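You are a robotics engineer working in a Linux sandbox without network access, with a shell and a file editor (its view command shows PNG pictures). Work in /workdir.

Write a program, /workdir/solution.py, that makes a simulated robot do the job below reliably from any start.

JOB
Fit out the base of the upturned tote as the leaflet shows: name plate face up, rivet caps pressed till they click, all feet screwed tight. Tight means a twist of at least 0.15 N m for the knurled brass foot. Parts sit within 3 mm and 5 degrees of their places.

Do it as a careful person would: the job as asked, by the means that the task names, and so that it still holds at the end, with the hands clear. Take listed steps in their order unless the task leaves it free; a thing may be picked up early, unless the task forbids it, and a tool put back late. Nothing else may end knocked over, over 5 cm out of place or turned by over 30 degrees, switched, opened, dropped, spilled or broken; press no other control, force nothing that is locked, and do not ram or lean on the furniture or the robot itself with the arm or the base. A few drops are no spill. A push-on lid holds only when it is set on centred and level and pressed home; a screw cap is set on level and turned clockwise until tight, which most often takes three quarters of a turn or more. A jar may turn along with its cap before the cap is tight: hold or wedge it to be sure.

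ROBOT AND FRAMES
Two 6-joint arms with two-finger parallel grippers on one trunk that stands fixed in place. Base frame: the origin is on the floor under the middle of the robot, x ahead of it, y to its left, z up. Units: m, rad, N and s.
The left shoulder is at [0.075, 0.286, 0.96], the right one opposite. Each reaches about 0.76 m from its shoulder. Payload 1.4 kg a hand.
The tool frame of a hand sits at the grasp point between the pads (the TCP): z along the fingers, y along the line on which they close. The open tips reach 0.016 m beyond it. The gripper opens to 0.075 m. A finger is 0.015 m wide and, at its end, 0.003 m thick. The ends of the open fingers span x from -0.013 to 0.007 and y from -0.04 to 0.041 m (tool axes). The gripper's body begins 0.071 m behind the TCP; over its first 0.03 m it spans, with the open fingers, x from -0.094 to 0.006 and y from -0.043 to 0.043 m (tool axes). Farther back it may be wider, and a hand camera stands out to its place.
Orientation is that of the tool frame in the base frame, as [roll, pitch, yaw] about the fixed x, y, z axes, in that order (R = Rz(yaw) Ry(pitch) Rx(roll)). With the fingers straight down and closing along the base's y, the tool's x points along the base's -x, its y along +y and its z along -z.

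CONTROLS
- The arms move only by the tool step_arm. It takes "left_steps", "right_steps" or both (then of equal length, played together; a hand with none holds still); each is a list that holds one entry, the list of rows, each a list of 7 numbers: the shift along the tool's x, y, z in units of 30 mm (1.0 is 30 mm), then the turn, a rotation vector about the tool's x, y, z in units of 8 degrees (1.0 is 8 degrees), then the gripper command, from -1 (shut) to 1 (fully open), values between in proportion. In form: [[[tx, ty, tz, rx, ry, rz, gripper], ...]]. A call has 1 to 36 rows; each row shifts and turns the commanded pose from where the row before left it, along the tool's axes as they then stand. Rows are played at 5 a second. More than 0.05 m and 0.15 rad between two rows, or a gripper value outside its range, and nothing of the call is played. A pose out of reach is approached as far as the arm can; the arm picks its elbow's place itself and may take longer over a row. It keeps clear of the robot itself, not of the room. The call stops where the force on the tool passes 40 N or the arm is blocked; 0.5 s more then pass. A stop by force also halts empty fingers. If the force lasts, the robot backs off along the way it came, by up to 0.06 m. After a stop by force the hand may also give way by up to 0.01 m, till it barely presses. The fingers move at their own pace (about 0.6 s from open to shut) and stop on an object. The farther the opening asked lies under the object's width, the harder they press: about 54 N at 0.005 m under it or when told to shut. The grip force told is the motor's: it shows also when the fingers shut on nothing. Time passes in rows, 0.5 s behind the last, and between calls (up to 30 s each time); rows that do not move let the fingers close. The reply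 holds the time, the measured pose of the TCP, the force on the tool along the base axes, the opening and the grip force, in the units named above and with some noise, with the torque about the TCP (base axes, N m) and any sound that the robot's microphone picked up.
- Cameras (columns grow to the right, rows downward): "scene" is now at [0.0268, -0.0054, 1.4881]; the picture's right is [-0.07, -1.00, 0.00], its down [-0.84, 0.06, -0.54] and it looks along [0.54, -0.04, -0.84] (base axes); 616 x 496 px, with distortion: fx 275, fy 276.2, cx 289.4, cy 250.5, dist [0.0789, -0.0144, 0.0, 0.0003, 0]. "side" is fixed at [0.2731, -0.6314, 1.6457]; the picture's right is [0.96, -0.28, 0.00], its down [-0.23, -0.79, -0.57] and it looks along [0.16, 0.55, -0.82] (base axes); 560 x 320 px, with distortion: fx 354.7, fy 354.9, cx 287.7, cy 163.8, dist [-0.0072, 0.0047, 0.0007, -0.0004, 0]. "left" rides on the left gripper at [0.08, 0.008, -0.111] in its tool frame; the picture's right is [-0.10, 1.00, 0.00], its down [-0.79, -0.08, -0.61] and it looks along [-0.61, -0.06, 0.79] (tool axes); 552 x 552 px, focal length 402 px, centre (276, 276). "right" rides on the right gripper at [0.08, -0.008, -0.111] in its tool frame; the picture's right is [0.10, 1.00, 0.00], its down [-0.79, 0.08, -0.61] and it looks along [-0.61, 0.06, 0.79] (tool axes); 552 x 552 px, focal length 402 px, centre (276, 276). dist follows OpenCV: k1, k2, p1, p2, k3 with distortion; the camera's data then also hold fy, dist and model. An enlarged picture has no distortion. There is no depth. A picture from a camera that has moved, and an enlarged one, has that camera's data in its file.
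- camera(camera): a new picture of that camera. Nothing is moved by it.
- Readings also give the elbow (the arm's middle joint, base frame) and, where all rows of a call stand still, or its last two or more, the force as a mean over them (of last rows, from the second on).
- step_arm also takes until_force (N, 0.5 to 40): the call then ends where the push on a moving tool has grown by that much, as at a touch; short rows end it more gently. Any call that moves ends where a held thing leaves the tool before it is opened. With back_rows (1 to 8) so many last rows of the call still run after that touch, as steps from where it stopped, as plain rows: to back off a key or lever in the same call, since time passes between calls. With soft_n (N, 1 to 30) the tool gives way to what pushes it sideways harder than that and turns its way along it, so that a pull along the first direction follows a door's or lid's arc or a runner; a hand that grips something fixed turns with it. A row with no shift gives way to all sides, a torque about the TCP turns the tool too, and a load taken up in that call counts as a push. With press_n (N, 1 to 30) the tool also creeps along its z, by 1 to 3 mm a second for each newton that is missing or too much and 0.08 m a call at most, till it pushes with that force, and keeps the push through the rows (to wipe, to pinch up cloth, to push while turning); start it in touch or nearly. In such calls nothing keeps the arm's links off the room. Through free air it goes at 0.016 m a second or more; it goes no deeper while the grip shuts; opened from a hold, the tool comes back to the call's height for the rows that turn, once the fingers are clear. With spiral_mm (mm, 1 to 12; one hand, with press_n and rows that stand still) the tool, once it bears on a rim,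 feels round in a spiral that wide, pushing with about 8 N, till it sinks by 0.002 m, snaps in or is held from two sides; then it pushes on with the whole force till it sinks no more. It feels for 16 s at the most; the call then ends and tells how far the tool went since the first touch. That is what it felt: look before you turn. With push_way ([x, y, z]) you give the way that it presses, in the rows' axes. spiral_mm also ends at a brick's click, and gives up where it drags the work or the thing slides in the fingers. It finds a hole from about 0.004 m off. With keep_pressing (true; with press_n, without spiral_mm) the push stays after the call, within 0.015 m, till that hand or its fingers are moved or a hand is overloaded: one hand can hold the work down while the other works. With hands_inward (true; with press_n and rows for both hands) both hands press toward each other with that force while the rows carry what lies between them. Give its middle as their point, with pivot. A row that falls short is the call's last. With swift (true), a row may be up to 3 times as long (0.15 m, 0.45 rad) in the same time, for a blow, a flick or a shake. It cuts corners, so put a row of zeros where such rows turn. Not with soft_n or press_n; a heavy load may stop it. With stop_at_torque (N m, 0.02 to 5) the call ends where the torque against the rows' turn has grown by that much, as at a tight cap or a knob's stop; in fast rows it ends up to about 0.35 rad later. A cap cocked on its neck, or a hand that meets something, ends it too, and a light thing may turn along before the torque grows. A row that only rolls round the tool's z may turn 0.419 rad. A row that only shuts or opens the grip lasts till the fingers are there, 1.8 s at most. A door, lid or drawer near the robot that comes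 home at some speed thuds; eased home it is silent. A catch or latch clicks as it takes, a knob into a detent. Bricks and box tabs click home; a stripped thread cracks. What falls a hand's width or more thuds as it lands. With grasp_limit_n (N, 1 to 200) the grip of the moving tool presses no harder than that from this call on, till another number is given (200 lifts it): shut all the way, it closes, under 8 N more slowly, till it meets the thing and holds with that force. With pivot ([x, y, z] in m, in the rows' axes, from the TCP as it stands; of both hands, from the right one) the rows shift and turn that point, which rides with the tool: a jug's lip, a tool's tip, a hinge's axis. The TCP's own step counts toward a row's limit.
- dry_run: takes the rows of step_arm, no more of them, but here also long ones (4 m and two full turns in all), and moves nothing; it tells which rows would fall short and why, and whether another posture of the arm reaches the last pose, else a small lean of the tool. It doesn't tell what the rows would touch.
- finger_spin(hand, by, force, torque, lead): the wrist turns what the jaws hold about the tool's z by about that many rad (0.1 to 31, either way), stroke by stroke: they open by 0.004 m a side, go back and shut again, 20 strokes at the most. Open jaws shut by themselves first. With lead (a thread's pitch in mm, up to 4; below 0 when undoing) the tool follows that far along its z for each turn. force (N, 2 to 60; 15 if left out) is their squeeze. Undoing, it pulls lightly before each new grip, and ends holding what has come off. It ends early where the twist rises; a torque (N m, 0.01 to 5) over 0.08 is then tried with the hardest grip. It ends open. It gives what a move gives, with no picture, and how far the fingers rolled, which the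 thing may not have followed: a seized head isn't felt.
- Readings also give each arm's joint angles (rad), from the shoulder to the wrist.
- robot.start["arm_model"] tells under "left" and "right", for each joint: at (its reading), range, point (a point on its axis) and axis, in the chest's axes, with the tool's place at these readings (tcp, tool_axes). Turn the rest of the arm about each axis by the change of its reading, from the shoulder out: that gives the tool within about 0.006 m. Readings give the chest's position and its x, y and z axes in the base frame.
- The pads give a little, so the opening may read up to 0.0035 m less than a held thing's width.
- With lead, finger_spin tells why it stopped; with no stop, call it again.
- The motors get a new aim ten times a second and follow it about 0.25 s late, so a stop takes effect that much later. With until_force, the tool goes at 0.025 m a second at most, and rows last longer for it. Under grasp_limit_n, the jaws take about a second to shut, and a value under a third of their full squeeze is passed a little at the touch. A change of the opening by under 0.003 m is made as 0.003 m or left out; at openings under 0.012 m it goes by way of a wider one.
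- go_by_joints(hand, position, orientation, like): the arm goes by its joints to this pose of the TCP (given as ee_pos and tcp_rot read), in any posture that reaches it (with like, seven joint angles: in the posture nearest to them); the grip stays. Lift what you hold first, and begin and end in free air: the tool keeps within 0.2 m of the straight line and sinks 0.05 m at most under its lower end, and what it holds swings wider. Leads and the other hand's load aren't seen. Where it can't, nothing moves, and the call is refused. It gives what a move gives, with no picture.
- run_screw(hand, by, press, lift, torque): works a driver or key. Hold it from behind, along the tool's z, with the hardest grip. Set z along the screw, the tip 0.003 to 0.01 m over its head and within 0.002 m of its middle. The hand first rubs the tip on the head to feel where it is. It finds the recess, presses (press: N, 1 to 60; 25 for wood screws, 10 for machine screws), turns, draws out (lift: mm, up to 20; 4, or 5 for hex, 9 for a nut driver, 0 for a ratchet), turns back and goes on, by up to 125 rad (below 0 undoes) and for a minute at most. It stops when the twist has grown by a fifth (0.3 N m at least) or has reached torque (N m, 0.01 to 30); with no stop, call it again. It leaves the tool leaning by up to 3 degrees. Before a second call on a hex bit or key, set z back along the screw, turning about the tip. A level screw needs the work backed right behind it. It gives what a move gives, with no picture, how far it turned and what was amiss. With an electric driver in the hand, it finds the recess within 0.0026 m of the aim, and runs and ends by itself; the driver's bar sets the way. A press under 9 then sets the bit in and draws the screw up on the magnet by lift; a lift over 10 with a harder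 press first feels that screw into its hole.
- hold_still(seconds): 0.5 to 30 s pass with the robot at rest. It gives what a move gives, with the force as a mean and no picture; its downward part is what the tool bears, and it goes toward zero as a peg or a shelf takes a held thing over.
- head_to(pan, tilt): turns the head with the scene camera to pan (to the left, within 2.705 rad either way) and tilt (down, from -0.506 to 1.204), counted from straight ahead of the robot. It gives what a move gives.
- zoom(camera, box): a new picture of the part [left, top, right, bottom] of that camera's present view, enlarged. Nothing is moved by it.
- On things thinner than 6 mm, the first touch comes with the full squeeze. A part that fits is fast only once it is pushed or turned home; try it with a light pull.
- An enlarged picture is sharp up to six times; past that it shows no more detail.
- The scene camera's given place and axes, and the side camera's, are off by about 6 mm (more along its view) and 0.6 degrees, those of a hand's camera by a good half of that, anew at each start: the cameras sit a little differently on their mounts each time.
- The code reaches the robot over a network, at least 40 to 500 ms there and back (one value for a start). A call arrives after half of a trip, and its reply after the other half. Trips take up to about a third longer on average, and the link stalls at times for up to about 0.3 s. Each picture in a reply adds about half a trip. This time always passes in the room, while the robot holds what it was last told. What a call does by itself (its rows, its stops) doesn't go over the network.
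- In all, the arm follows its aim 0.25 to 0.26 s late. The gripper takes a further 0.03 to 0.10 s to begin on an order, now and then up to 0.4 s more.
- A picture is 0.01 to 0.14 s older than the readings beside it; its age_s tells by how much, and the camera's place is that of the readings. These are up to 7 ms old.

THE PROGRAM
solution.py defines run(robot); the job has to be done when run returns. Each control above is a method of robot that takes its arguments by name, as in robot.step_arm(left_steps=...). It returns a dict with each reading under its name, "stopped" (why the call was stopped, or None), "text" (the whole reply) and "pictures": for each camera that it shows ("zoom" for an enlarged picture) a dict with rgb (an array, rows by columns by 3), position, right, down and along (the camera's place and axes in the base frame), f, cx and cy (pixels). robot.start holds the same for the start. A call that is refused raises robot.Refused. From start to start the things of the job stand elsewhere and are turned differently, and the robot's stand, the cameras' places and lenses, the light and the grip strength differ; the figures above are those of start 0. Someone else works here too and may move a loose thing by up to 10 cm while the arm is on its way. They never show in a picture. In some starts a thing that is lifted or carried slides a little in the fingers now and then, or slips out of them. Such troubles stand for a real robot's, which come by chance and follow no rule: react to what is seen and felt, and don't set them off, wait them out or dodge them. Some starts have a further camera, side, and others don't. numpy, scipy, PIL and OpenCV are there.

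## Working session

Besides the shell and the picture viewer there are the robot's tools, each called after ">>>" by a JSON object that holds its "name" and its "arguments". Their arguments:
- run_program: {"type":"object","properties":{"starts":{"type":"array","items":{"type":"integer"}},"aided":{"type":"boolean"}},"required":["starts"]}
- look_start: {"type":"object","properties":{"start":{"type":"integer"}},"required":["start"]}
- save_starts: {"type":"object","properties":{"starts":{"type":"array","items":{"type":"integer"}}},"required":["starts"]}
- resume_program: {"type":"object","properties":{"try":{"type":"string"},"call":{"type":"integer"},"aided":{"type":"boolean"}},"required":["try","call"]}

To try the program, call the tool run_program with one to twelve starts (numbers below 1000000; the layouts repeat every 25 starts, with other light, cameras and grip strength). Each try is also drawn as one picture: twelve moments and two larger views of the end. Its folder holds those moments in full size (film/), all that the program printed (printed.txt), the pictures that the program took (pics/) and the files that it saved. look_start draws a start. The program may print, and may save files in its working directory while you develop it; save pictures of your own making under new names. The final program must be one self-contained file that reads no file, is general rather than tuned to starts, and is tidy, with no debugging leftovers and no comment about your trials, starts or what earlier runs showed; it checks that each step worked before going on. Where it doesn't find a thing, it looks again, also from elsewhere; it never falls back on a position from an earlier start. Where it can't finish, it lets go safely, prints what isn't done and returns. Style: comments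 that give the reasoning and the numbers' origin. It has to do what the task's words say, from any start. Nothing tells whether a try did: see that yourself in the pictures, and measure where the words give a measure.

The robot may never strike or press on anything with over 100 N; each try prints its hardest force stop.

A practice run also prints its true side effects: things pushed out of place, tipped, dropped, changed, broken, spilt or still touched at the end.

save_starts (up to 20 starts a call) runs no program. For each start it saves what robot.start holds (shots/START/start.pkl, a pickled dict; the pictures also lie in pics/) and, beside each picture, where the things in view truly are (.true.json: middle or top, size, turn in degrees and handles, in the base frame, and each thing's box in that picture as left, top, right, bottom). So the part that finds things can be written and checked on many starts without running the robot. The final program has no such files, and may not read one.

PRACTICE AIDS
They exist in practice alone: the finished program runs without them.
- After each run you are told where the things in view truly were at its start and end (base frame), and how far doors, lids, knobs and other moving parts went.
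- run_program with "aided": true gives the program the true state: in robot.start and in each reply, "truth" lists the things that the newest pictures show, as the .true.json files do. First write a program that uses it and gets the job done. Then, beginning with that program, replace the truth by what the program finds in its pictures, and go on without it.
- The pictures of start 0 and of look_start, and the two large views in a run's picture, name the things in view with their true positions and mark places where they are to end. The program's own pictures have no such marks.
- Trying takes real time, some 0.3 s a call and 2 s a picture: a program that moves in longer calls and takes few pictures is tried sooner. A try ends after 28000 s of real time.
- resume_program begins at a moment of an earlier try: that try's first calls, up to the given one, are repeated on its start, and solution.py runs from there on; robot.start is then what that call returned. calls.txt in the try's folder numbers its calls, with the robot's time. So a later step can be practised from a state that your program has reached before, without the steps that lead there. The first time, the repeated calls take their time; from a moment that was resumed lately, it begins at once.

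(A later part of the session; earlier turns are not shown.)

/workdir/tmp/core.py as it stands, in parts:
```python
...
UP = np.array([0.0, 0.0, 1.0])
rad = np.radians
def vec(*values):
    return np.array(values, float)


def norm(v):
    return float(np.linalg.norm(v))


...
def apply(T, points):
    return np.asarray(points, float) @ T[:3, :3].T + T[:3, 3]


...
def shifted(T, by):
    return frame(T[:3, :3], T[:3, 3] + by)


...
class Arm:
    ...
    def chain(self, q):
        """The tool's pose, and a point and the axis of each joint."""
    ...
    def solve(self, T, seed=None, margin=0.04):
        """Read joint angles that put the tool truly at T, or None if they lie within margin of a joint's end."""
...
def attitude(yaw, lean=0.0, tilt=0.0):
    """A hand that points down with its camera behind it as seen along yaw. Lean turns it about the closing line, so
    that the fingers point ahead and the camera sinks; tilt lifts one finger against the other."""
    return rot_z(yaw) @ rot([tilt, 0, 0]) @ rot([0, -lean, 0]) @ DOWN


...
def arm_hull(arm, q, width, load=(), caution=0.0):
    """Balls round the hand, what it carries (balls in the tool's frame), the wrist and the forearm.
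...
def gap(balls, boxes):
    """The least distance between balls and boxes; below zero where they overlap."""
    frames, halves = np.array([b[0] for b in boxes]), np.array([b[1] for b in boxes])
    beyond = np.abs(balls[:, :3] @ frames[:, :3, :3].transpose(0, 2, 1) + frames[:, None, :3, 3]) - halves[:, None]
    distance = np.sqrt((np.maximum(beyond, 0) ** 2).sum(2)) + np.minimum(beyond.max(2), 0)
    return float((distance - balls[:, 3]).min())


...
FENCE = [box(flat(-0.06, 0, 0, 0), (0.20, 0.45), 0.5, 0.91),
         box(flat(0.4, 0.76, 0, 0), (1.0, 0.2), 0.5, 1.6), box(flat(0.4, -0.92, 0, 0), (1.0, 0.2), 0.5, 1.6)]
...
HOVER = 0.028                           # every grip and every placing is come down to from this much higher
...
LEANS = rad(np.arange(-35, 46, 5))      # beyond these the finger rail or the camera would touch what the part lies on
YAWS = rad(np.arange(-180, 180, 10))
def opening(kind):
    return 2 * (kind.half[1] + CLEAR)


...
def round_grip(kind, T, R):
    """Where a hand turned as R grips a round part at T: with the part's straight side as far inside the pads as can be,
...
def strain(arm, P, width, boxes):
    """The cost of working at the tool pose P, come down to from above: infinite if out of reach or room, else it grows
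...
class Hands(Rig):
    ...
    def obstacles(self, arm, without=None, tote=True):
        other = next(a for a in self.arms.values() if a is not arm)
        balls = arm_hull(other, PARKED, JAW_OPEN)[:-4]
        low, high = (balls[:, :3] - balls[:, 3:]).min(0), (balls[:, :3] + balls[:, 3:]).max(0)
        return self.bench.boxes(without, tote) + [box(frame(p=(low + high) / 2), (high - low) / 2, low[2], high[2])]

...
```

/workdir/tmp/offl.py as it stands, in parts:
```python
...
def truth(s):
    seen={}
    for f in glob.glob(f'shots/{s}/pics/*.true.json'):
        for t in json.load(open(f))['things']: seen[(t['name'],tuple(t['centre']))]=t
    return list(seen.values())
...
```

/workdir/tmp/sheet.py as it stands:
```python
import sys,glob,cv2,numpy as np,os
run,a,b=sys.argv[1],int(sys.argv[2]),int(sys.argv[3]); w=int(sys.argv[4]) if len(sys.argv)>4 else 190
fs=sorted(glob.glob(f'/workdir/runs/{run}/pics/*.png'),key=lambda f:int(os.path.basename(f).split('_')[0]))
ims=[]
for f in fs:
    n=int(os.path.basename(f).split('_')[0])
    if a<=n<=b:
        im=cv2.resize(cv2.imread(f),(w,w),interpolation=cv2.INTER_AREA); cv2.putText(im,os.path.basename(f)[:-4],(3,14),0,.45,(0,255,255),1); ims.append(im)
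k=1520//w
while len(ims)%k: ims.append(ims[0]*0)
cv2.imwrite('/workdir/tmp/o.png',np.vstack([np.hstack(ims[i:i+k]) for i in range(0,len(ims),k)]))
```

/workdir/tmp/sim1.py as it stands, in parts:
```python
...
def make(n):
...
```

View /workdir/tmp/o.png

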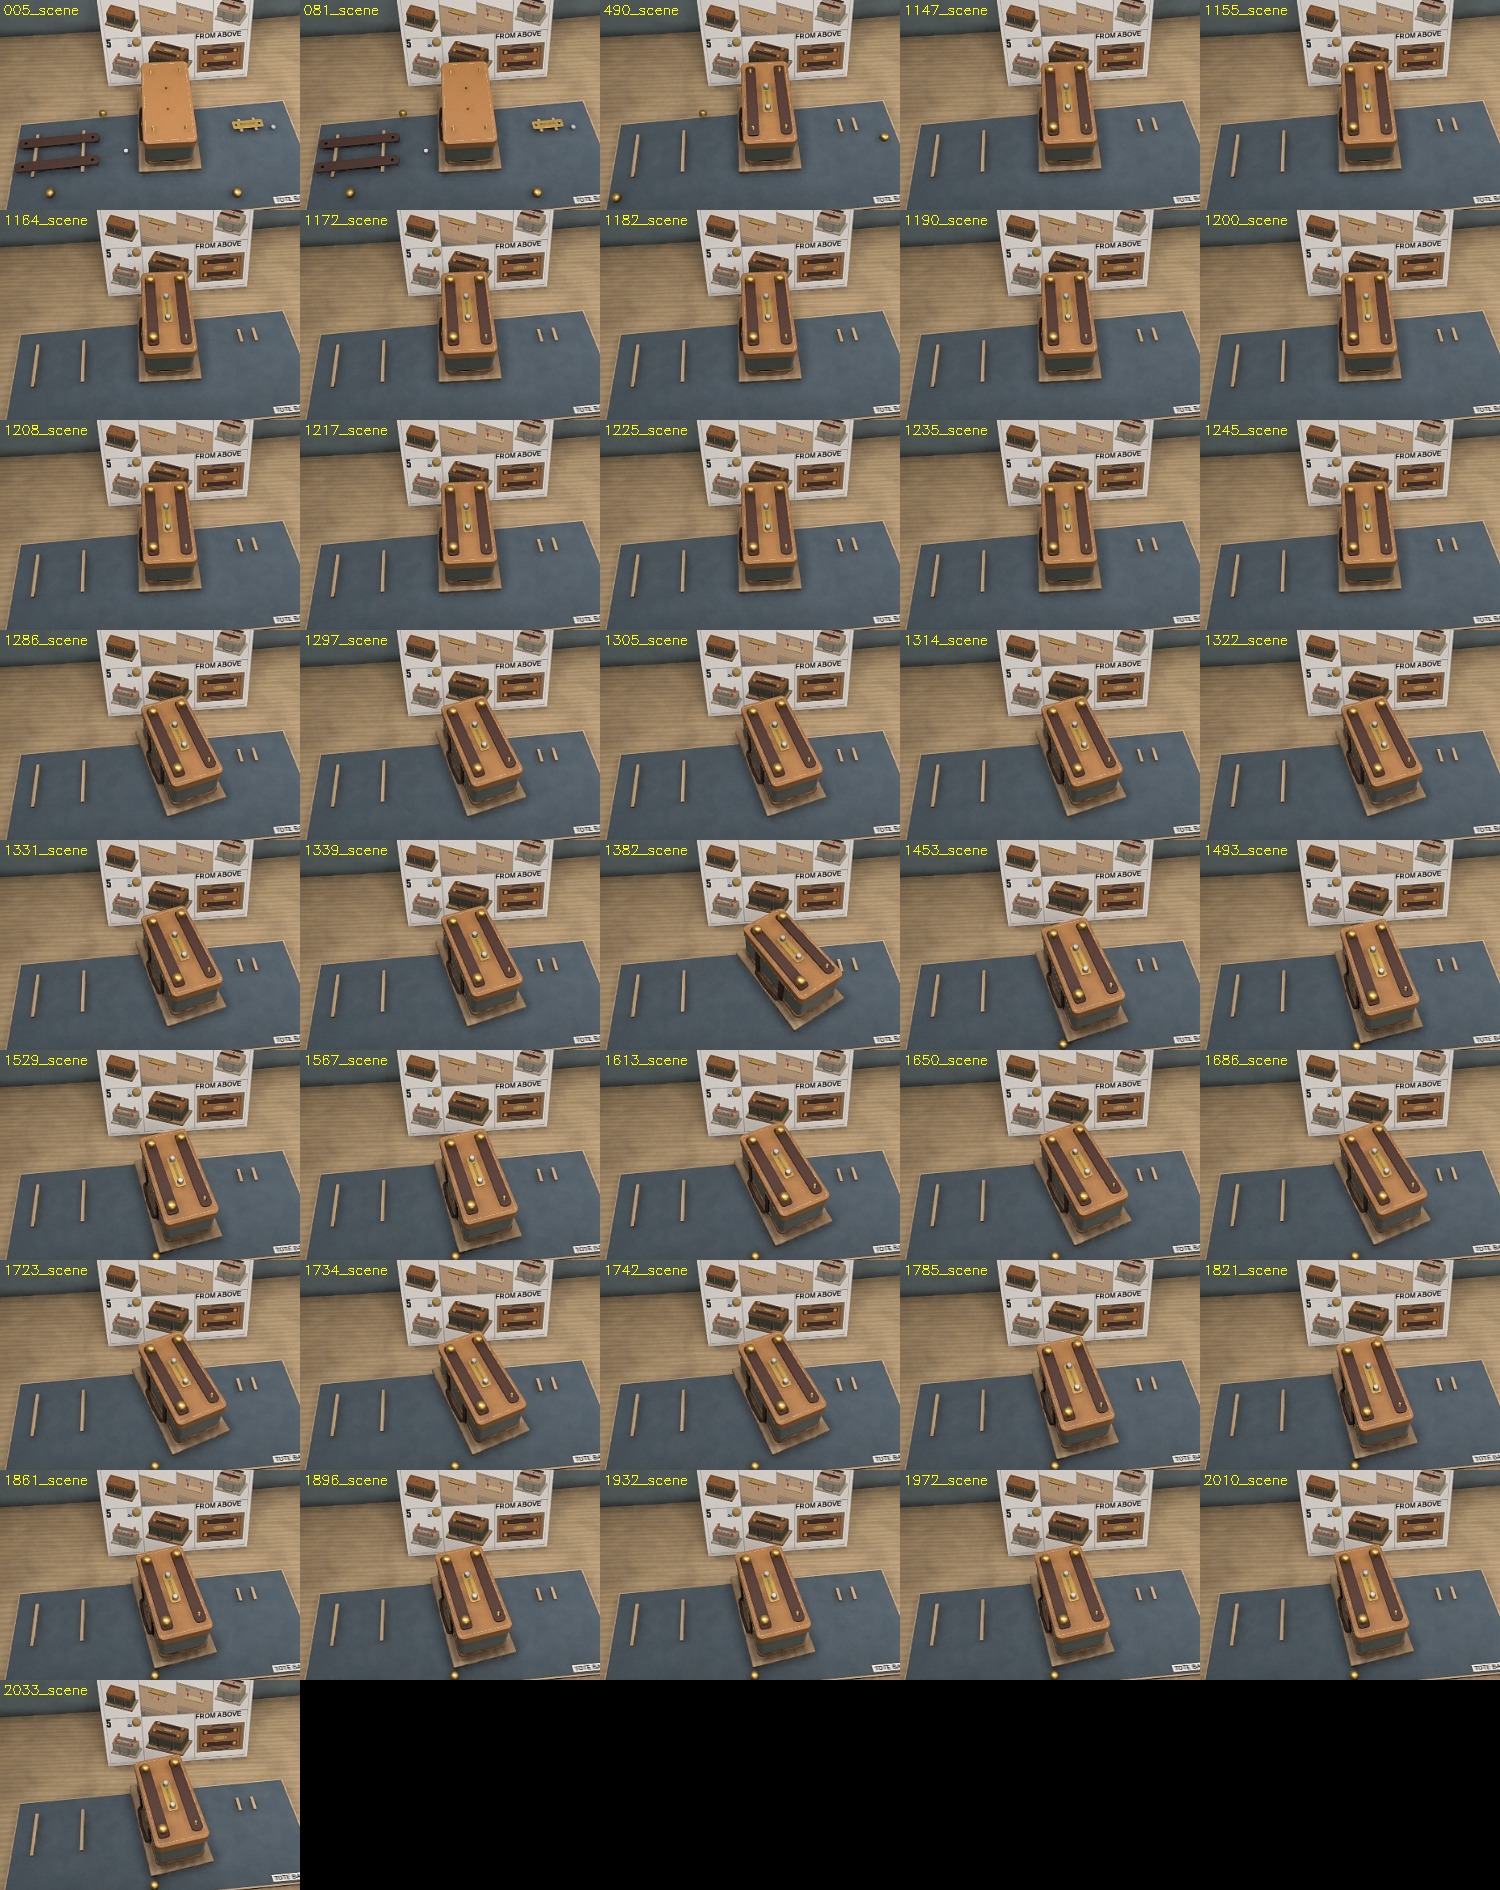

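```bash
cd /workdir && cat tmp/sim1.py; echo ------; cat tmp/replay.py | head -40; echo ------; cat src/f_move.py; echo -----; cat dev/common.py; cat dev/t16.py
```

```text
import sys; sys.path.insert(0,'tmp')
from offl import *
import core
class Fake:
    Refused=KeyError
    def __init__(s,start): s.start=start
class Sim(Job):
    def note(s,*w):
        if w[0] in ('room','places','runner'): print('  ',*w)
    def pick(s,arm,part,grip):
        s.working=arm; s.H=squared(part.kind,inv(grip(part.T))@part.T); s.held=part; s.bench.loose.remove(part)
    def put_down(s,arm,S):
        part,s.held=s.held,None; part.T=tipped(part.kind,S); s.bench.loose.append(part); print('   put at',part.T[:2,3])
    def walk_tote(s,goal): s.bench.tote.T=goal
def full_truth(n):
    TT=truth(n)
    import os,re
    extra=json.load(open('tmp/extra.json')) if os.path.exists('tmp/extra.json') else {}
    return TT+extra.get(str(n),[])
def make(n):
    s=Sim(Fake(pickle.load(open(f'shots/{n}/start.pkl','rb')))); TT=full_truth(n); b=s.bench=bench_of(TT)
    b.board[2,3]=BOARD_Z
    for p in b.loose:
        if p.kind.round:
            t=min([t for t in TT if p.kind.name in t['name']],key=lambda t:norm(np.array(t['centre'][:2])-p.T[:2,3]))
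            if t['tilt']>170: p.T=p.T@frame(rot([np.pi,0,0]),(0,0,p.kind.height))
            elif t['tilt']>10:
                d=np.sign(t['centre'][0]-b.board[0,3]); p.T=frame(rot([0,d*rad(t['tilt']),0]),t['centre'])@frame(p=(0,0,-p.kind.height/2))
    return s
def tipped(kind,S):
    z=S[:3,2]; t=np.arccos(z[2]); goal=0 if t<rad(45) else np.pi if t>rad(125) else rad(92)
    ax=np.cross(UP,z); R=rot(unit(ax)*(goal-t))@S[:3,:3] if norm(ax)>1e-6 else S[:3,:3]
    T=frame(R,S[:3,3]); return shifted(T,(BOARD_Z-lowest(kind,T))*UP)
def play(s,log=print):
    b=s.bench; worst=0
    for kind,seats in STEPS.items():
        for seat in s.hardest_first(seats):
            out=[]; t0=time.time()
            if not any(p.kind is kind for p in b.loose): log('  ',kind.name,'unknown'); continue
            for leg in range(6):
                try: arm,part,grip=s.choose(kind,seat)
                except Trouble as e: out.append('NO GRIP'); worst=np.inf; break
                P=grip(part.T); H=squared(kind,inv(P)@part.T); c0=strain(arm,P,opening(kind),s.obstacles(arm,part))
                b.loose.remove(part); cost,(to,S)=s.plan(part,seat).going_on(arm,H)
                out.append(f"{arm.hand[0]} {part.T[:2,3].round(2)} tilt {np.degrees(part.tilt):.0f} grip {c0:.1f} lean {np.degrees(lean_in_hand(H)):.0f} {'seat' if to else 'DOWN'} {cost:.1f}")
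                if S is None: worst=np.inf; break
                if to:
                    b.fitted.append((kind,seat))
                    if kind is FOOT:
                        c=min((stroke(a,frame(p=(b.tote.T@seat)[:3,3]),s.obstacles(a,seat)) for a in s.arms.values()),key=lambda w:w[0])
                        out.append('NO STROKE' if np.isinf(c[0]) else f'stroke {c[0]:.1f} lean {np.degrees(c[1]):.0f} by {np.degrees(c[2]-c[3]):.0f}')
                    break
                part.T=tipped(kind,S) if kind.round else S; b.loose.append(part)
            log('  ',kind.name,f'{time.time()-t0:.0f}s',' | '.join(out))
if __name__=='__main__':
    for n in map(int,sys.argv[1:]):
        print('layout',n); s=make(n)
        t0=time.time(); s.make_room(); print('   room time',round(time.time()-t0))
        play(s); sys.stdout.flush()
------
import sys,pickle,time; sys.path.insert(0,'/workdir/tmp')
import core
from core import *
np.set_printoptions(precision=3,suppress=True,linewidth=200)
class Fake:
    Refused=KeyError
    def __init__(s,start): s.start=start
def load(run,state='state'):
    L=pickle.load(open(f'/workdir/runs/{run}/log.pkl','rb')); st=pickle.load(open(f'/workdir/runs/{run}/start.pkl','rb'))
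    s=Job(Fake(st)); d=pickle.load(open(f'/workdir/runs/{run}/{state}.pkl','rb'))
    for h,a in s.arms.items(): a.error=d['err'][h]; a.mount=d['mount'][h]
    s.calibration.scene=d['scene']; s.calibration.places=d['places']; s.casts=d['casts']; s.take_places(); s.d=d
    return s,L
def view_of(s,l):
    v=View(l['pic']); v.balance(s.casts.get(l['cam'],(0,0))); v.stance=None
    if l['cam'] in s.arms:
        a=s.arms[l['cam']]; v.told=l['read']@a.mount if 'read' in l else v.told; v.stance=stance_at(a,l['q'],l['way']); v.hidden=finger_mask(v,inv(a.camera_in_tool),l['width'])
    v.T=s.calibration.camera(v); return v
def restore(s):
    d=s.d; b=s.bench; K={k.name:k for k in (FOOT,CAP,PLATE,RUNNER)}
    def thing(n,T,cov): t=Thing(K.get(n),T); t.covariance=cov; return t
    b.board=d['board']; b.tote=thing(None,*d['tote']); b.loose=[thing(*p) for p in d['loose']]; b.fitted=[(K[n],T) for n,T in d['fitted']]
    s.held=d['held'] and thing(*d['held']); s.H=d['H']; return b
------


# ---------------------------------------------------------------------------------------------------------------
# Free room, and moves through it
# ---------------------------------------------------------------------------------------------------------------
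class Trouble(Exception):
    """A step did not come out as it should."""


def attitude(yaw, lean=0.0, tilt=0.0):
    """A hand that points down with its camera behind it as seen along yaw. Lean turns it about the closing line, so
    that the fingers point ahead and the camera sinks; tilt lifts one finger against the other."""
    return rot_z(yaw) @ rot([tilt, 0, 0]) @ rot([0, -lean, 0]) @ DOWN


@functools.lru_cache(maxsize=None)
def hand_hull(width):
    """Balls (x, y, z, radius) on the outside of the hand, in the tool's frame."""
    balls = []
    for side in (-1, 1):
        for z in np.arange(TIP_Z, -0.05, -0.007):
            back = np.interp(z, (-0.047, -0.030, TIP_Z), (-0.085, -0.045, -0.006))
            thick = np.interp(z, (-0.040, TIP_Z), (0.035, 0.003))
            across = np.linspace(0, thick, 2 + int(thick / 0.015))
            balls += [(x, side * (width / 2 + y), z, 0) for x in (back, 0.007) for y in across]
            balls += [(x, side * (width / 2 + y), z, 0) for x in np.arange(-0.001, back, -0.014) for y in (0, thick)]
        rail = max(0.050, width / 2 + 0.035)
        balls += [(x, side * y, z, 0) for x, z in ((-0.094, -0.055), (-0.094, -0.085), (0.006, -0.055), (0.006, -0.085))
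                  for y in np.linspace(0.006, rail, 5)]
        balls += [(x, side * rail, z, 0) for x in np.linspace(-0.077, -0.011, 5) for z in (-0.055, -0.085)]
    balls += [(-0.044, 0, z, 0.034) for z in (-0.10, -0.13)]
    balls += [(0.083, 0, -0.113, 0.023), (0.05, 0, -0.113, 0.010), (0.02, 0, -0.113, 0.010)]     # camera and its rod
    return np.array(balls)


def arm_hull(arm, q, width, load=(), caution=0.0):
    """Balls round the hand, what it carries (balls in the tool's frame), the wrist and the forearm.

    The fingertips are placed by sight, so errors grow with the distance from them: the balls grow by caution times that.
    """
    tool, joints, _ = arm.chain(arm.true_angles(q))
    hand = np.vstack([hand_hull(round(width, 3)), *load])
    links = [joints[4], joints[5]] + [joints[3] + (joints[2] - joints[3]) * t for t in np.linspace(0, 1, 5)]
    from_tips = np.r_[np.minimum(TIP_Z - hand[:, 2], 0.12), [0.12] * len(links)]
    radii = np.r_[hand[:, 3], [0.048] * len(links)] + caution * from_tips
    return np.c_[np.vstack([apply(tool, hand[:, :3]), links]) + arm.stray, radii]


def box(T, half, low, high):
    """An upright box round the level frame T, from the height low to high, as (frame's inverse, half sizes)."""
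    return inv(flat(T[0, 3], T[1, 3], (low + high) / 2, heading(T))), vec(half[0], half[1], (high - low) / 2)


def gap(balls, boxes):
    """The least distance between balls and boxes; below zero where they overlap."""
    frames, halves = np.array([b[0] for b in boxes]), np.array([b[1] for b in boxes])
    beyond = np.abs(balls[:, :3] @ frames[:, :3, :3].transpose(0, 2, 1) + frames[:, None, :3, 3]) - halves[:, None]
    distance = np.sqrt((np.maximum(beyond, 0) ** 2).sum(2)) + np.minimum(beyond.max(2), 0)
    return float((distance - balls[:, 3]).min())


# The robot's own deck, and side walls that keep the arms over the bench.
FENCE = [box(flat(-0.06, 0, 0, 0), (0.20, 0.45), 0.5, 0.91),
         box(flat(0.4, 0.76, 0, 0), (1.0, 0.2), 0.5, 1.6), box(flat(0.4, -0.92, 0, 0), (1.0, 0.2), 0.5, 1.6)]


def raised(arm, q, height):
    """Joint angles with the TCP straight over its place at q, the hand leaning outward as far as reach demands."""
    T = arm.true_pose(q)
    if T[2, 3] >= height:
        return q
    outward = np.cross(unit((T[:3, 3] - arm.base) * (1, 1, 0)), UP)
    for lean in rad(np.arange(0, 50, 6)):
        found = arm.solve(frame(rot(outward * lean) @ T[:3, :3], (T[0, 3], T[1, 3], height)), q)
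        if found is not None:
            return found
    return None


def joint_path(stations):
    """Even joint steps through the stations, small enough for one row each."""
    path = [stations[0]]
    for a, b in zip(stations, stations[1:]):
        d = np.abs(b - a)
        n = int(np.ceil(max((d @ (0.6, 0.6, 0.45, 0.25, 0.2, 0.05)) / 0.045, (d[[0, 4, 5]].sum() + abs(sum((b - a)[1:4]))) / 0.13)))
        path += [a + (b - a) * i / n for i in range(1, n + 1)]
    return path


def plan_route(arm, goal, boxes, width, load=()):
    """The lowest joint path to the goal that keeps 25 mm clear (near its ends: as clear as they are). Failing that, the
    one that comes closest to it, if it keeps 10 mm; or None."""
    ends = [(arm.true_pose(q)[:3, 3], gap(arm_hull(arm, q, width, load), boxes)) for q in (arm.q, goal)]
    best = (np.inf, None)
    for height in (0.0, 0.80, 0.84, 0.92, 0.95, 0.98, 1.01, 1.05):
        over = [raised(arm, q, height) for q in (arm.q, goal)]
        if over[0] is None or over[1] is None:
            continue
        halfway = [raised(arm, q, (end[2] + height) / 2) for q, (end, _) in zip((arm.q, goal), ends)]
        path, lack = joint_path([q for q in (arm.q, halfway[0], *over, halfway[1], goal) if q is not None]), 0.0
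        for q in path[1:-1]:
            tcp, room = arm.true_pose(q)[:3, 3], gap(arm_hull(arm, q, width, load), boxes)
            wanted = min([0.025] + [there - 0.003 + 0.1 * norm(tcp - end) for end, there in ends])
            lack = max(lack, wanted - room if room > min(0.010, wanted - 0.002) else np.inf)
            if lack >= best[0]:
                break
        best = min(best, (lack, path), key=lambda route: route[0])
        if lack == 0:
            break
    return best[1]
-----
import pickle, time
np.set_printoptions(precision=4,suppress=True,linewidth=200)
class Spy:
    """keeps the truth and the pictures"""
    def __init__(s,robot): s.r=robot; s.start=robot.start; s.Refused=robot.Refused; s.things=list(robot.start.get('truth') or []); s.n=0; s.pic=None
    def __getattr__(s,name):
        def f(**k):
            r=getattr(s.r,name)(**k); s.n+=1
            if r.get('truth'): s.things=r['truth']
            if r.get('pictures'): s.pic=list(r['pictures'].values())[0]
            return r
        return f
def draw(kind,view,T,img=None,col=(0,255,0),k=1):
    img=cv2.resize(view.rgb[...,::-1],None,fx=k,fy=k,interpolation=cv2.INTER_CUBIC) if img is None else img
    C=inv(view.T)@T
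    for u,v in np.clip((view.pixels(apply(C,outline(kind,view,C)[0]))+0.5)*k-0.5,-1e4,1e4): cv2.circle(img,(int(u*16),int(v*16)),10,col,-1,cv2.LINE_AA,4)
    return img
class Dev(Job):
    verbose=False
    def __init__(s,robot):
        super().__init__(Spy(robot)); s.log=[]; s.moves=[]; s.off=s.all=None
    def look(s,camera,box=None):
        view=super().look(camera,box); arm=s.arms.get(camera); s.view=view
        s.log.append(dict(n=s.robot.n,cam=camera,box=box,pic=s.robot.pic,T=view.T,truth=s.robot.things,tote=s.bench.tote and s.bench.tote.T,H=s.H if s.held else None,
                          M=inv(arm.camera_in_tool) if arm else None,read=arm and arm.read,q=arm and arm.q,way=arm and arm.way,cast=s.casts.get(camera),width=arm.width if arm else None))
        return view
    def note(s,*w):
        if w[0] in ('tote','held','view','bench','sink') and not s.verbose: return
        if w[0]=='dab': w=w+(s.tr(s.held.kind.name,(s.view.T@inv(s.view.stance[0].camera_in_tool))[:3,3]) or [0]*4)[1:4] if isinstance(s.tr(s.held.kind.name),tuple) else w
        print(s.robot.n,*[(x*1000).round(1).tolist() if isinstance(x,np.ndarray) else x for x in w])
    def find(s,name,near=None,things=None):
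        L=[t for t in (things or s.robot.things) if name in t['name']]
        if near is not None: L.sort(key=lambda t:norm(np.array(t['centre'])[:2]-near[:2]))
        return L[0] if L else None
    def tr(s,name,near=None):
        t=s.find(name,near); b=s.find('bag')
        if not t or not b: return None
        return name,(apply(inv(flat(*b['centre'][:2],TOTE_Z,rad(b['yaw']))),t['centre'])*1000).round(1).tolist(),round(t['yaw']-b['yaw'],1),t['tilt'],'bag',b['centre'],b['yaw'],b['tilt']
    def say(s,arm,tag=''):
        ex=[l for l in s.reply['text'].split('\n') if not any(l.startswith(x) for x in('time','left_','right_','chest','head','left joints','right joints','stops so'))]
        T=arm.tool
        print(s.robot.n,tag,s.reply['time'],T[:3,3],'z',T[:3,2].round(3),'yaw',round(np.degrees(np.arctan2(-T[0,1],T[1,1])),1),'F',arm.force,'T',arm.torque,'w',arm.width,arm.squeeze,ex)
    def shot(s,tag):
        v=s.view; img=None
        for k,at in s.bench.landmarks()+s.bench.fitted: img=draw(k,v,s.bench.tote.T@at,img,(255,0,0),k=2)
        if s.held: img=draw(s.held.kind,v,v.T@inv(v.stance[0].camera_in_tool)@s.H,img,k=2)
        cv2.imwrite(f'{s.robot.n:04d}_{tag}.jpg',img)
    def from_truth(s,things):
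        b=s.bench; g=lambda n:[t for t in things if n in t['name']]
        t=g('plate')[0]; P=s.off@flat(*t['centre'][:2],REST_Z,rad(t['yaw']))
        b.loose=[Thing(PLATE,P,.004,.001,.005,.02)]+[Thing(RUNNER,s.off@flat(*t['centre'][:2],REST_Z,rad(t['yaw'])),.004,.001,.005,.02) for t in g('runner')]
        for k in (FOOT,CAP):
            for t in g(k.name):
                T=flat(*t['centre'][:2],BOARD_Z if t['centre'][2]>0.751 else TABLE_Z,0)
                if t['tilt']>170: T=T@frame(rot([np.pi,0,0]),(0,0,k.height))
                elif t['tilt']>10:
                    d=np.sign(t['centre'][0]-b.board[0,3]); T=frame(rot([0,d*rad(t['tilt']),0]),t['centre'])@frame(p=(0,0,-k.height/2))
                b.loose.append(Thing(k,s.off@T,.004,.001,0.005 if t['tilt'] in (0,180) else 0.1,0))
    def startup(s,hands):
        s.all={(t['name'],tuple(t['centre'])):t for t in s.robot.things}
        s.find_bench()
        for h in hands:
            a=s.arms[h]; s.calibrate(a)
        for l in s.log: s.all.update({(t['name'],tuple(t['centre'])):t for t in l['truth']})
        s.all=list(s.all.values())
        if s.all:
            t=s.find('bag',None,s.all); T=s.bench.tote.T; T0=flat(*t['centre'][:2],TOTE_Z,heading(T)+wrap(rad(t['yaw'])-heading(T),np.pi))
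            s.off=T@inv(T0); s.from_truth(s.all); print(s.robot.n,'off',T[:3,3]-T0[:3,3],heading(s.off))
        s.keep(); pickle.dump(s.calibration,open('cal.pkl','wb')) if 0 else 0
    def keep(s,name='state'):
        d=dict(err={h:a.error for h,a in s.arms.items()},mount={h:a.mount for h,a in s.arms.items()},jaw={h:a.jaw for h,a in s.arms.items()},scene=s.calibration.scene,places=s.calibration.places,off=s.off,all=s.all,
               board=s.bench.board,tote=(s.bench.tote.T,s.bench.tote.covariance),casts=s.casts,loose=[(p.kind.name,p.T,p.covariance) for p in s.bench.loose],fitted=[(k.name,T) for k,T in s.bench.fitted],
               held=s.held and (s.held.kind.name,s.held.T,s.held.covariance),H=s.H)
        pickle.dump(d,open(name+'.pkl','wb')); print('kept',name,'at call',s.robot.n)
    def save(s): pickle.dump(s.moves,open('moves.pkl','wb')); pickle.dump(s.log,open('log.pkl','wb')); pickle.dump({k:v for k,v in s.robot.start.items()},open('start.pkl','wb'))
    def restore(s,path):
        d=pickle.load(open(f'/workdir/runs/{path}.pkl','rb')); c=s.calibration; b=s.bench; K={k.name:k for k in (FOOT,CAP,PLATE,RUNNER)}
        def thing(n,T,cov): t=Thing(K.get(n),T); t.covariance=cov; return t
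        for h,a in s.arms.items(): a.error=d['err'][h]; a.mount=d['mount'][h]; a.jaw=d['jaw'][h]
        c.scene=d['scene']; c.places=d['places']; s.off=d['off']; s.all=d['all']
        b.board=d['board']; b.tote=thing(None,*d['tote']); s.casts=d['casts']; b.loose=[thing(*p) for p in d['loose']]; b.fitted=[(K[n],T) for n,T in d['fitted']]
        s.held=d['held'] and thing(*d['held']); s.H=d['H']
    def finish(s,kind,seat):
        s.shot('set_'+kind.name); super().finish(kind,seat); s.shot('done_'+kind.name)
        print(s.robot.n,'DONE',s.tr(kind.name,(inv(s.off)@s.bench.tote.T@seat)[:3,3]) if s.off is not None else kind.name,'t',s.reply['time'],'cpu',round(time.process_time()))
    def call(s,control,**k):
        r=s.reply=super().call(control,**k)
        s.moves.append(dict(n=s.robot.n,control=control,args=k,reply={a:b for a,b in r.items() if a not in('pictures','truth')}))
        odd=[l for l in r['text'].split('\n') if not any(l.startswith(x) for x in('time','left_','right_','chest','head','left joints','right joints','stops so')) and l.strip()]
        if odd and not r['stopped'] and control=='step_arm' and 'heard' not in r['text'].lower(): print(s.robot.n,'ODD',[o[:150] for o in odd])
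        if 'heard' in r['text'].lower(): print(s.robot.n,'HEARD',r['text'].lower().split('heard')[1][:60].split('\n')[0])
        if r['stopped'] and 'stop_at_torque' not in k: print(s.robot.n,'STOPPED',r['stopped'])
        return r
    def steps(s):
        for kind,seats in STEPS.items():
            for i,seat in enumerate(s.hardest_first(seats)):
                if any(k is kind and norm((at-seat)[:2,3])<0.005 for k,at in s.bench.fitted): continue
                if not s.fit(kind,seat): print('GAVE UP'); return
                s.keep(f'{kind.name}{i}')
        for a in s.arms.values(): s.park(a)
import os
START=int(os.getcwd().split('start')[-1].split('_')[0]) if 'start' in os.getcwd() else -1
def run(robot):
    s=Dev(robot)
    try:
        s.startup(['left','right']); b=s.bench
        b.loose=[]; s.search(); s.keep('found'); s.steps()
    finally: s.save()
```

>>> {"name": "save_starts", "arguments": {"starts": [12,13,14,15,16,17,18,19]}}

```text
shots/12: start.pkl, pics/000_scene.true.json, pics/000_right.true.json, pics/000_left.true.json, pics/000_side.true.json
shots/13: start.pkl, pics/000_scene.true.json, pics/000_right.true.json, pics/000_left.true.json, pics/000_side.true.json
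shots/14: start.pkl, pics/000_scene.true.json, pics/000_right.true.json, pics/000_left.true.json, pics/000_side.true.json
shots/15: start.pkl, pics/000_scene.true.json, pics/000_right.true.json, pics/000_left.true.json, pics/000_side.true.json
shots/16: start.pkl, pics/000_scene.true.json, pics/000_right.true.json, pics/000_left.true.json, pics/000_side.true.json
shots/17: start.pkl, pics/000_scene.true.json, pics/000_right.true.json, pics/000_left.true.json, pics/000_side.true.json
shots/18: start.pkl, pics/000_scene.true.json, pics/000_right.true.json, pics/000_left.true.json, pics/000_side.true.json
shots/19: start.pkl, pics/000_scene.true.json, pics/000_right.true.json, pics/000_left.true.json, pics/000_side.true.json
```

```bash
cd /workdir && cat tmp/offl.py; cat tmp/extra.json | head -c 600; echo; python3 - <<'E'
import sys; sys.path.insert(0,'tmp')
from offl import *
for n in range(12,20):
    print(n,[(t['name'].split()[-1],t['centre'],t['tilt']) for t in truth(n) if 'foot' in t['name'] or 'cap' in t['name']])
E
python3 tmp/sheet.py 055_start18 1147 1290 150
```

```text
import sys,pickle,time,json,glob; sys.path.insert(0,'/workdir/tmp')
from core import *
np.set_printoptions(precision=3,suppress=True)
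def truth(s):
    seen={}
    for f in glob.glob(f'shots/{s}/pics/*.true.json'):
        for t in json.load(open(f))['things']: seen[(t['name'],tuple(t['centre']))]=t
    return list(seen.values())
def bench_of(TT):
    g=lambda n:[t for t in TT if n in t['name']]
    b=Bench(); t=g('bag')[0]; b.tote=Thing(None,flat(*t['centre'][:2],TOTE_Z,rad(t['yaw'])))
    t=g('plate')[0]; P=flat(*t['centre'][:2],REST_Z,rad(t['yaw'])); b.board=P@frame(p=(-0.245,-0.075,0))
    b.loose=[Thing(PLATE,P)]+[Thing(RUNNER,flat(*t['centre'][:2],REST_Z,rad(t['yaw']))) for t in g('runner')]
    for k in (FOOT,CAP):
        for t in g(k.name): b.loose.append(Thing(k,flat(*t['centre'][:2],BOARD_Z if t['centre'][2]>0.751 else TABLE_Z,0)))
    return b
{"1": [{"name": "rivet cap", "centre": [0.597, -0.007, 0.754], "yaw": 0, "tilt": 0}], "4": [{"name": "rivet cap", "centre": [0.554, -0.006, 0.754], "yaw": 0, "tilt": 0}]}
12 [('cap', [0.504, -0.288, 0.754], 0), ('foot', [0.357, 0.23, 0.757], 0), ('foot', [0.411, 0.2, 0.757], 0), ('foot', [0.481, -0.427, 0.757], 0), ('foot', [0.456, -0.314, 0.757], 0)]
13 [('cap', [0.418, -0.182, 0.754], 0), ('cap', [0.422, -0.27, 0.754], 0), ('foot', [0.56, 0.199, 0.757], 0), ('foot', [0.366, 0.235, 0.757], 0), ('foot', [0.278, -0.149, 0.757], 0), ('foot', [0.521, -0.325, 0.757], 0)]
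14 [('cap', [0.476, -0.099, 0.754], 0), ('cap', [0.447, -0.307, 0.754], 0), ('foot', [0.607, 0.246, 0.748], 180), ('foot', [0.391, 0.392, 0.757], 0), ('foot', [0.344, -0.255, 0.757], 0), ('foot', [0.595, -0.235, 0.748], 0)]
15 [('cap', [0.343, -0.23, 0.754], 0), ('cap', [0.496, -0.458, 0.754], 0), ('foot', [0.29, 0.109, 0.757], 0), ('foot', [0.551, 0.075, 0.757], 0), ('foot', [0.462, -0.516, 0.748], 180), ('foot', [0.561, -0.131, 0.757], 0)]
16 [('cap', [0.417, -0.217, 0.754], 0), ('cap', [0.553, -0.348, 0.754], 0), ('foot', [0.284, -0.073, 0.75], 90), ('foot', [0.606, 0.127, 0.757], 0), ('foot', [0.632, -0.145, 0.757], 0), ('foot', [0.396, -0.158, 0.757], 0)]
17 [('cap', [0.231, -0.188, 0.754], 0), ('cap', [0.457, -0.408, 0.754], 0), ('foot', [0.516, 0.101, 0.757], 0), ('foot', [0.326, 0.077, 0.757], 0), ('foot', [0.256, 0.032, 0.757], 0), ('foot', [0.344, -0.315, 0.757], 0)]
18 [('cap', [0.412, 0.054, 0.754], 0), ('cap', [0.444, -0.341, 0.754], 0), ('foot', [0.54, 0.114, 0.753], 35), ('foot', [0.32, 0.237, 0.757], 0), ('foot', [0.275, -0.204, 0.757], 0), ('foot', [0.222, 0.028, 0.752], 33)]
19 [('cap', [0.321, -0.17, 0.754], 0), ('cap', [0.462, -0.366, 0.754], 0), ('foot', [0.386, 0.096, 0.757], 0), ('foot', [0.4, -0.153, 0.757], 0), ('foot', [0.47, -0.413, 0.757], 0), ('foot', [0.542, -0.349, 0.757], 0)]
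```

View /workdir/tmp/o.png

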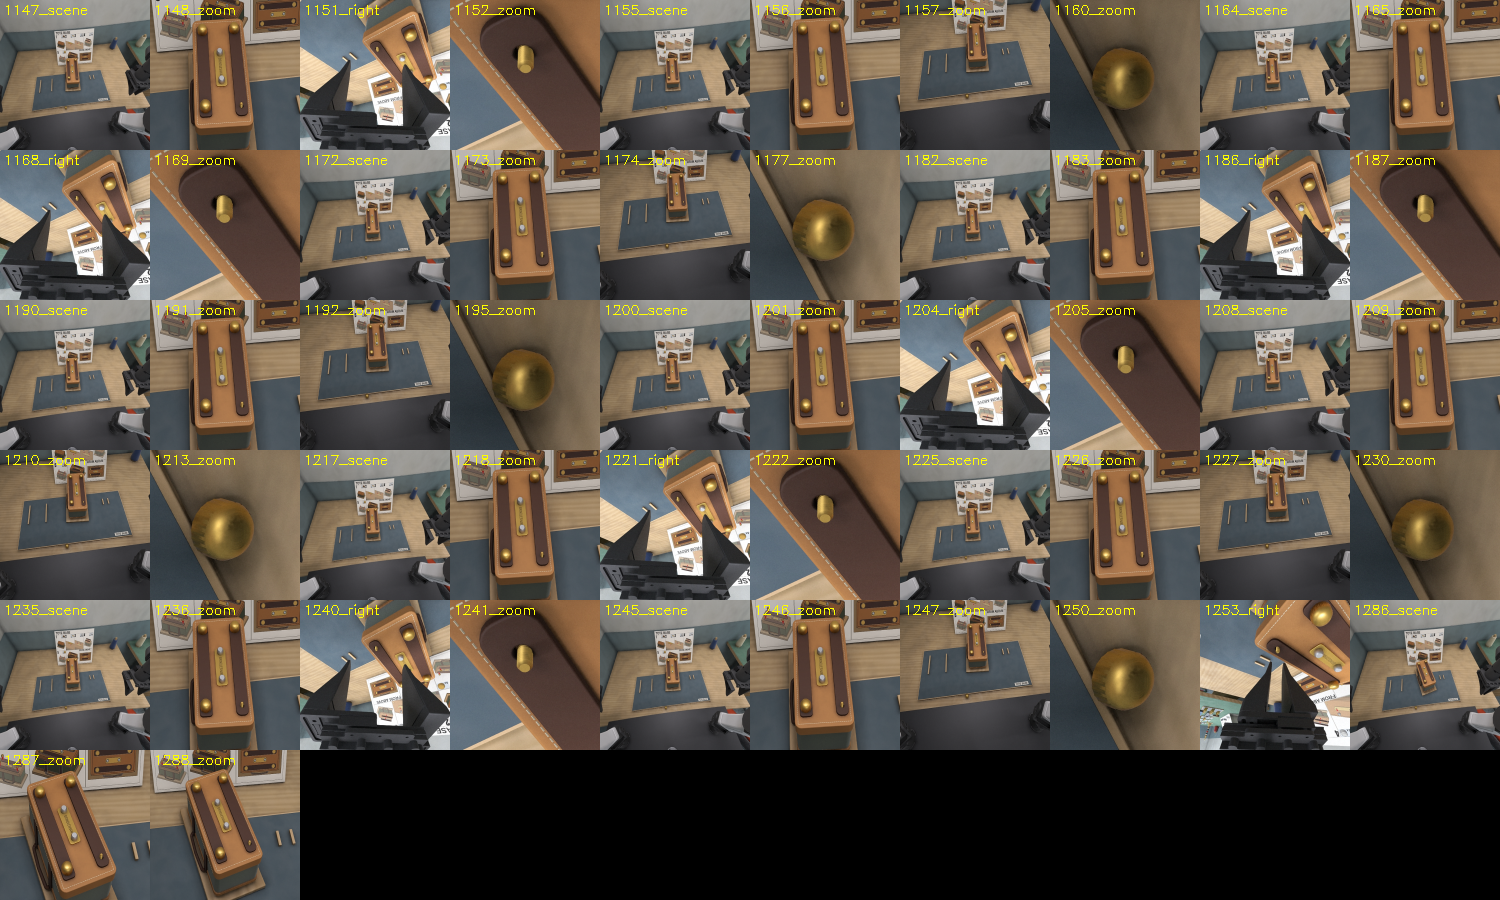

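```bash
cd /workdir && cat > tmp/why.py <<'E'
import sys; sys.path.insert(0,'tmp')
from sim1 import *
import collections
s=make(int(sys.argv[1])); b=s.bench
part=min([p for p in b.loose if p.kind.round],key=lambda p:norm(p.T[:2,3]-vec(*map(float,sys.argv[2:4]))))
print(part.T)
def why(arm,P,width,boxes):
    q=arm.solve(P,margin=0.06)
    if q is None: return 'reach'
    h=arm_hull(arm,q,width,caution=0.06)+(0,0,0.0015,0)
    g=[gap(h,[x]) for x in boxes]
    if min(g)<0: return f'box{int(np.argmin(g))} {min(g)*1000:.0f}'
    over=arm.solve(shifted(P,HOVER*UP),q)
    if over is None: return 'over'
    body=[(-0.044,0,z) for z in (-0.03,-0.09,-0.15)]+[(0.083,0,-0.113)]
    body=np.c_[apply(arm.chain(q)[0],body),[0.085]*3+[0.055]]
    if gap(body,FENCE[:1])<0: return f'deck {gap(body,FENCE[:1])*1000:.0f}'
    return f'OK {strain(arm,P,width,boxes):.1f}'
for arm in s.arms.values():
    boxes=s.obstacles(arm,part)
    for yaw in YAWS:
        row=[]
        for lean in LEANS[::2]:
            best=[]
            for tilt in rad([0,-10,10]):
                R=attitude(yaw,lean,tilt); askew=abs(R[:,1]@part.T[:3,2])
                if askew<0.3: best.append(why(arm,round_grip(part.kind,part.T,R),opening(part.kind),boxes))
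            row.append(sorted(best,key=lambda w:(w[:2]!='OK',-float(w.split()[1]) if ' ' in w else 999))[0] if best else '-')
        if any(r!='-' for r in row): print(arm.hand,round(np.degrees(yaw)),' | '.join(f'{r:9s}' for r in row))
E
python3 tmp/why.py 18 0.222 0.028
```

```text
[[ 0.839  0.    -0.545  0.226]
 [ 0.     1.     0.     0.028]
 [ 0.545  0.     0.839  0.745]
 [ 0.     0.     0.     1.   ]]
left -180 box0 -89  | box0 -72  | box0 -51  | box0 -28  | box0 -10  | reach     | reach     | reach     | reach    
left -170 box0 -90  | box0 -72  | box0 -47  | box0 -30  | box0 -15  | box0 -1   | reach     | reach     | reach    
left -160 box0 -94  | box0 -73  | box0 -49  | box0 -37  | box0 -22  | box0 -9   | deck -21  | reach     | reach    
left -150 box0 -86  | box0 -64  | box0 -48  | box0 -37  | box0 -23  | box0 -12  | box4 -2   | box4 -0   | box7 -3  
left -140 box0 -86  | box0 -69  | box0 -52  | box0 -43  | box0 -32  | box0 -20  | box0 -9   | box4 -0   | box4 -0  
left -130 box0 -71  | box0 -57  | box0 -45  | box0 -38  | box0 -30  | box0 -19  | box0 -10  | box4 -1   | box4 -0  
left -50 reach     | box4 -0   | box4 -0   | box0 -10  | box0 -22  | box0 -32  | box0 -39  | box0 -43  | box0 -44 
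left -40 reach     | box7 -15  | box4 -0   | box0 -16  | box0 -31  | box0 -44  | box0 -53  | box0 -59  | box0 -61 
left -30 box7 -62  | box7 -31  | box0 -1   | box0 -9   | box0 -27  | box0 -43  | box0 -57  | box0 -67  | box0 -73 
left -20 box7 -65  | box7 -43  | box7 -10  | box0 -14  | box0 -34  | box0 -52  | box0 -66  | box0 -77  | box0 -84 
left -10 box7 -64  | box7 -48  | box7 -17  | box0 -14  | box0 -35  | box0 -54  | box0 -70  | box0 -81  | box0 -88 
left 0 box7 -39  | box7 -36  | box7 -13  | box0 -19  | box0 -40  | box0 -58  | box0 -74  | box0 -85  | box0 -92 
left 10 box7 -15  | box7 -17  | box7 -1   | box0 -14  | box0 -35  | box0 -54  | box0 -70  | box0 -81  | box0 -88 
left 20 box4 -10  | box4 -1   | box0 -1   | box0 -14  | box0 -34  | box0 -52  | box0 -66  | box0 -77  | box0 -84 
left 30 box4 -3   | box4 -0   | box0 -1   | box0 -9   | box0 -27  | box0 -43  | box0 -57  | box0 -67  | box0 -73 
left 40 box4 -10  | box4 -0   | box4 -0   | box0 -16  | box0 -31  | box0 -44  | box0 -53  | reach     | reach    
left 50 box4 -10  | box4 -0   | box4 -0   | box0 -10  | box0 -22  | box0 -32  | reach     | reach     | reach    
left 130 reach     | reach     | reach     | reach     | reach     | reach     | reach     | reach     | reach    
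left 140 reach     | reach     | reach     | reach     | reach     | reach     | reach     | reach     | reach    
left 150 reach     | reach     | reach     | reach     | reach     | reach     | reach     | reach     | reach    
left 160 reach     | reach     | reach     | reach     | reach     | reach     | reach     | reach     | reach    
left 170 box0 -85  | box0 -67  | reach     | reach     | reach     | reach     | reach     | reach     | reach    
right -180 box0 -89  | box0 -72  | box0 -51  | box0 -28  | box0 -10  | reach     | reach     | reach     | reach    
right -170 box0 -85  | box0 -67  | box0 -50  | reach     | reach     | reach     | reach     | reach     | reach    
right -160 reach     | reach     | reach     | reach     | reach     | reach     | reach     | reach     | reach    
right -150 reach     | reach     | reach     | reach     | reach     | reach     | reach     | reach     | reach    
right -140 reach     | reach     | reach     | reach     | reach     | reach     | reach     | reach     | reach    
right -130 reach     | reach     | reach     | reach     | reach     | reach     | reach     | reach     | reach    
right -50 box7 -24  | box4 -0   | box4 -0   | box0 -10  | box0 -22  | reach     | reach     | reach     | reach    
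right -40 box7 -43  | box7 -14  | box4 -0   | box0 -16  | box0 -31  | box0 -44  | box0 -53  | reach     | reach    
right -30 box7 -59  | box7 -27  | box0 -1   | box0 -9   | box0 -27  | box0 -43  | box0 -57  | box0 -67  | box0 -73 
right -20 box7 -58  | box7 -36  | box7 -2   | box0 -14  | box0 -34  | box0 -52  | box0 -66  | box0 -77  | box0 -84 
right -10 box7 -33  | box7 -16  | box7 -2   | box0 -14  | box0 -35  | box0 -54  | box0 -70  | box0 -81  | box0 -88 
right 0 box7 -17  | box7 -4   | box4 -2   | box0 -19  | box0 -40  | box0 -58  | box0 -74  | box0 -85  | box0 -92 
right 10 box7 -12  | box4 -1   | box7 -4   | box0 -14  | box0 -35  | box0 -54  | box0 -70  | box0 -81  | box0 -88 
right 20 reach     | box4 -1   | box4 -0   | box0 -14  | box0 -34  | box0 -52  | box0 -66  | box0 -77  | box0 -84 
right 30 reach     | box4 -0   | box0 -1   | box0 -9   | box0 -27  | box0 -43  | box0 -57  | box0 -67  | box0 -73 
right 40 reach     | reach     | box4 -0   | box0 -16  | box0 -31  | box0 -44  | box0 -53  | box0 -59  | box0 -61 
right 50 reach     | reach     | box4 -0   | box0 -10  | box0 -22  | box0 -32  | box0 -39  | box0 -43  | box0 -44 
right 130 box0 -71  | box0 -58  | box0 -45  | box0 -38  | box0 -30  | box0 -19  | box0 -10  | box4 -0   | box4 -0  
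right 140 box0 -87  | box0 -70  | box0 -52  | box0 -43  | box0 -32  | box0 -20  | box0 -9   | box4 -0   | box5 -6  
right 150 box0 -87  | box0 -65  | box0 -48  | box0 -37  | box0 -23  | box0 -12  | box7 -4   | box7 -12  | box7 -19 
right 160 box0 -95  | box0 -73  | box0 -49  | box0 -37  | box0 -22  | box0 -9   | box7 -10  | box7 -22  | reach    
right 170 box0 -90  | box0 -73  | box0 -47  | box0 -30  | box0 -15  | box0 -1   | box7 -17  | reach     | reach    
```

```bash
cd /workdir && python3 - <<'E'
import cv2,numpy as np
ims=[]
for n in (269,277,280,285,293,297,305,309):
    im=cv2.resize(cv2.imread(f'runs/055_start19/pics/{n}_zoom.png'),(380,380),interpolation=cv2.INTER_AREA); cv2.putText(im,str(n),(3,14),0,.5,(0,255,255),1); ims.append(im)
cv2.imwrite('tmp/o.png',np.vstack([np.hstack(ims[:4]),np.hstack(ims[4:])]))
E
sed -n 270,312p runs/055_start19/calls.txt | cut -c1-150
```

```text
270 544.2 s camera
271 544.7 s zoom
272 546.0 s step_arm
273 547.0 s step_arm
274 547.9 s step_arm
275 548.9 s step_arm
276 549.8 s step_arm
277 550.1 s camera
278 550.5 s zoom
279 551.6 s step_arm
280 552.6 s step_arm
281 552.8 s camera
282 553.3 s zoom
283 554.8 s step_arm
284 556.4 s step_arm
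285 556.6 s camera
286 557.1 s zoom
287 558.4 s step_arm
288 559.4 s step_arm
289 560.3 s step_arm
290 560.6 s camera
291 561.0 s zoom
292 562.7 s step_arm
293 564.3 s step_arm
294 564.5 s camera
295 565.0 s zoom
296 566.7 s step_arm
297 567.9 s step_arm
298 569.2 s step_arm
299 570.5 s step_arm
300 571.9 s step_arm
301 572.1 s camera
302 572.6 s zoom
303 575.3 s step_arm
304 579.6 s step_arm
305 579.9 s camera
306 581.8 s step_arm
307 583.1 s step_arm
308 584.8 s step_arm
309 586.8 s step_arm
310 588.5 s step_arm
311 590.3 s step_arm
312 591.8 s step_arm
```

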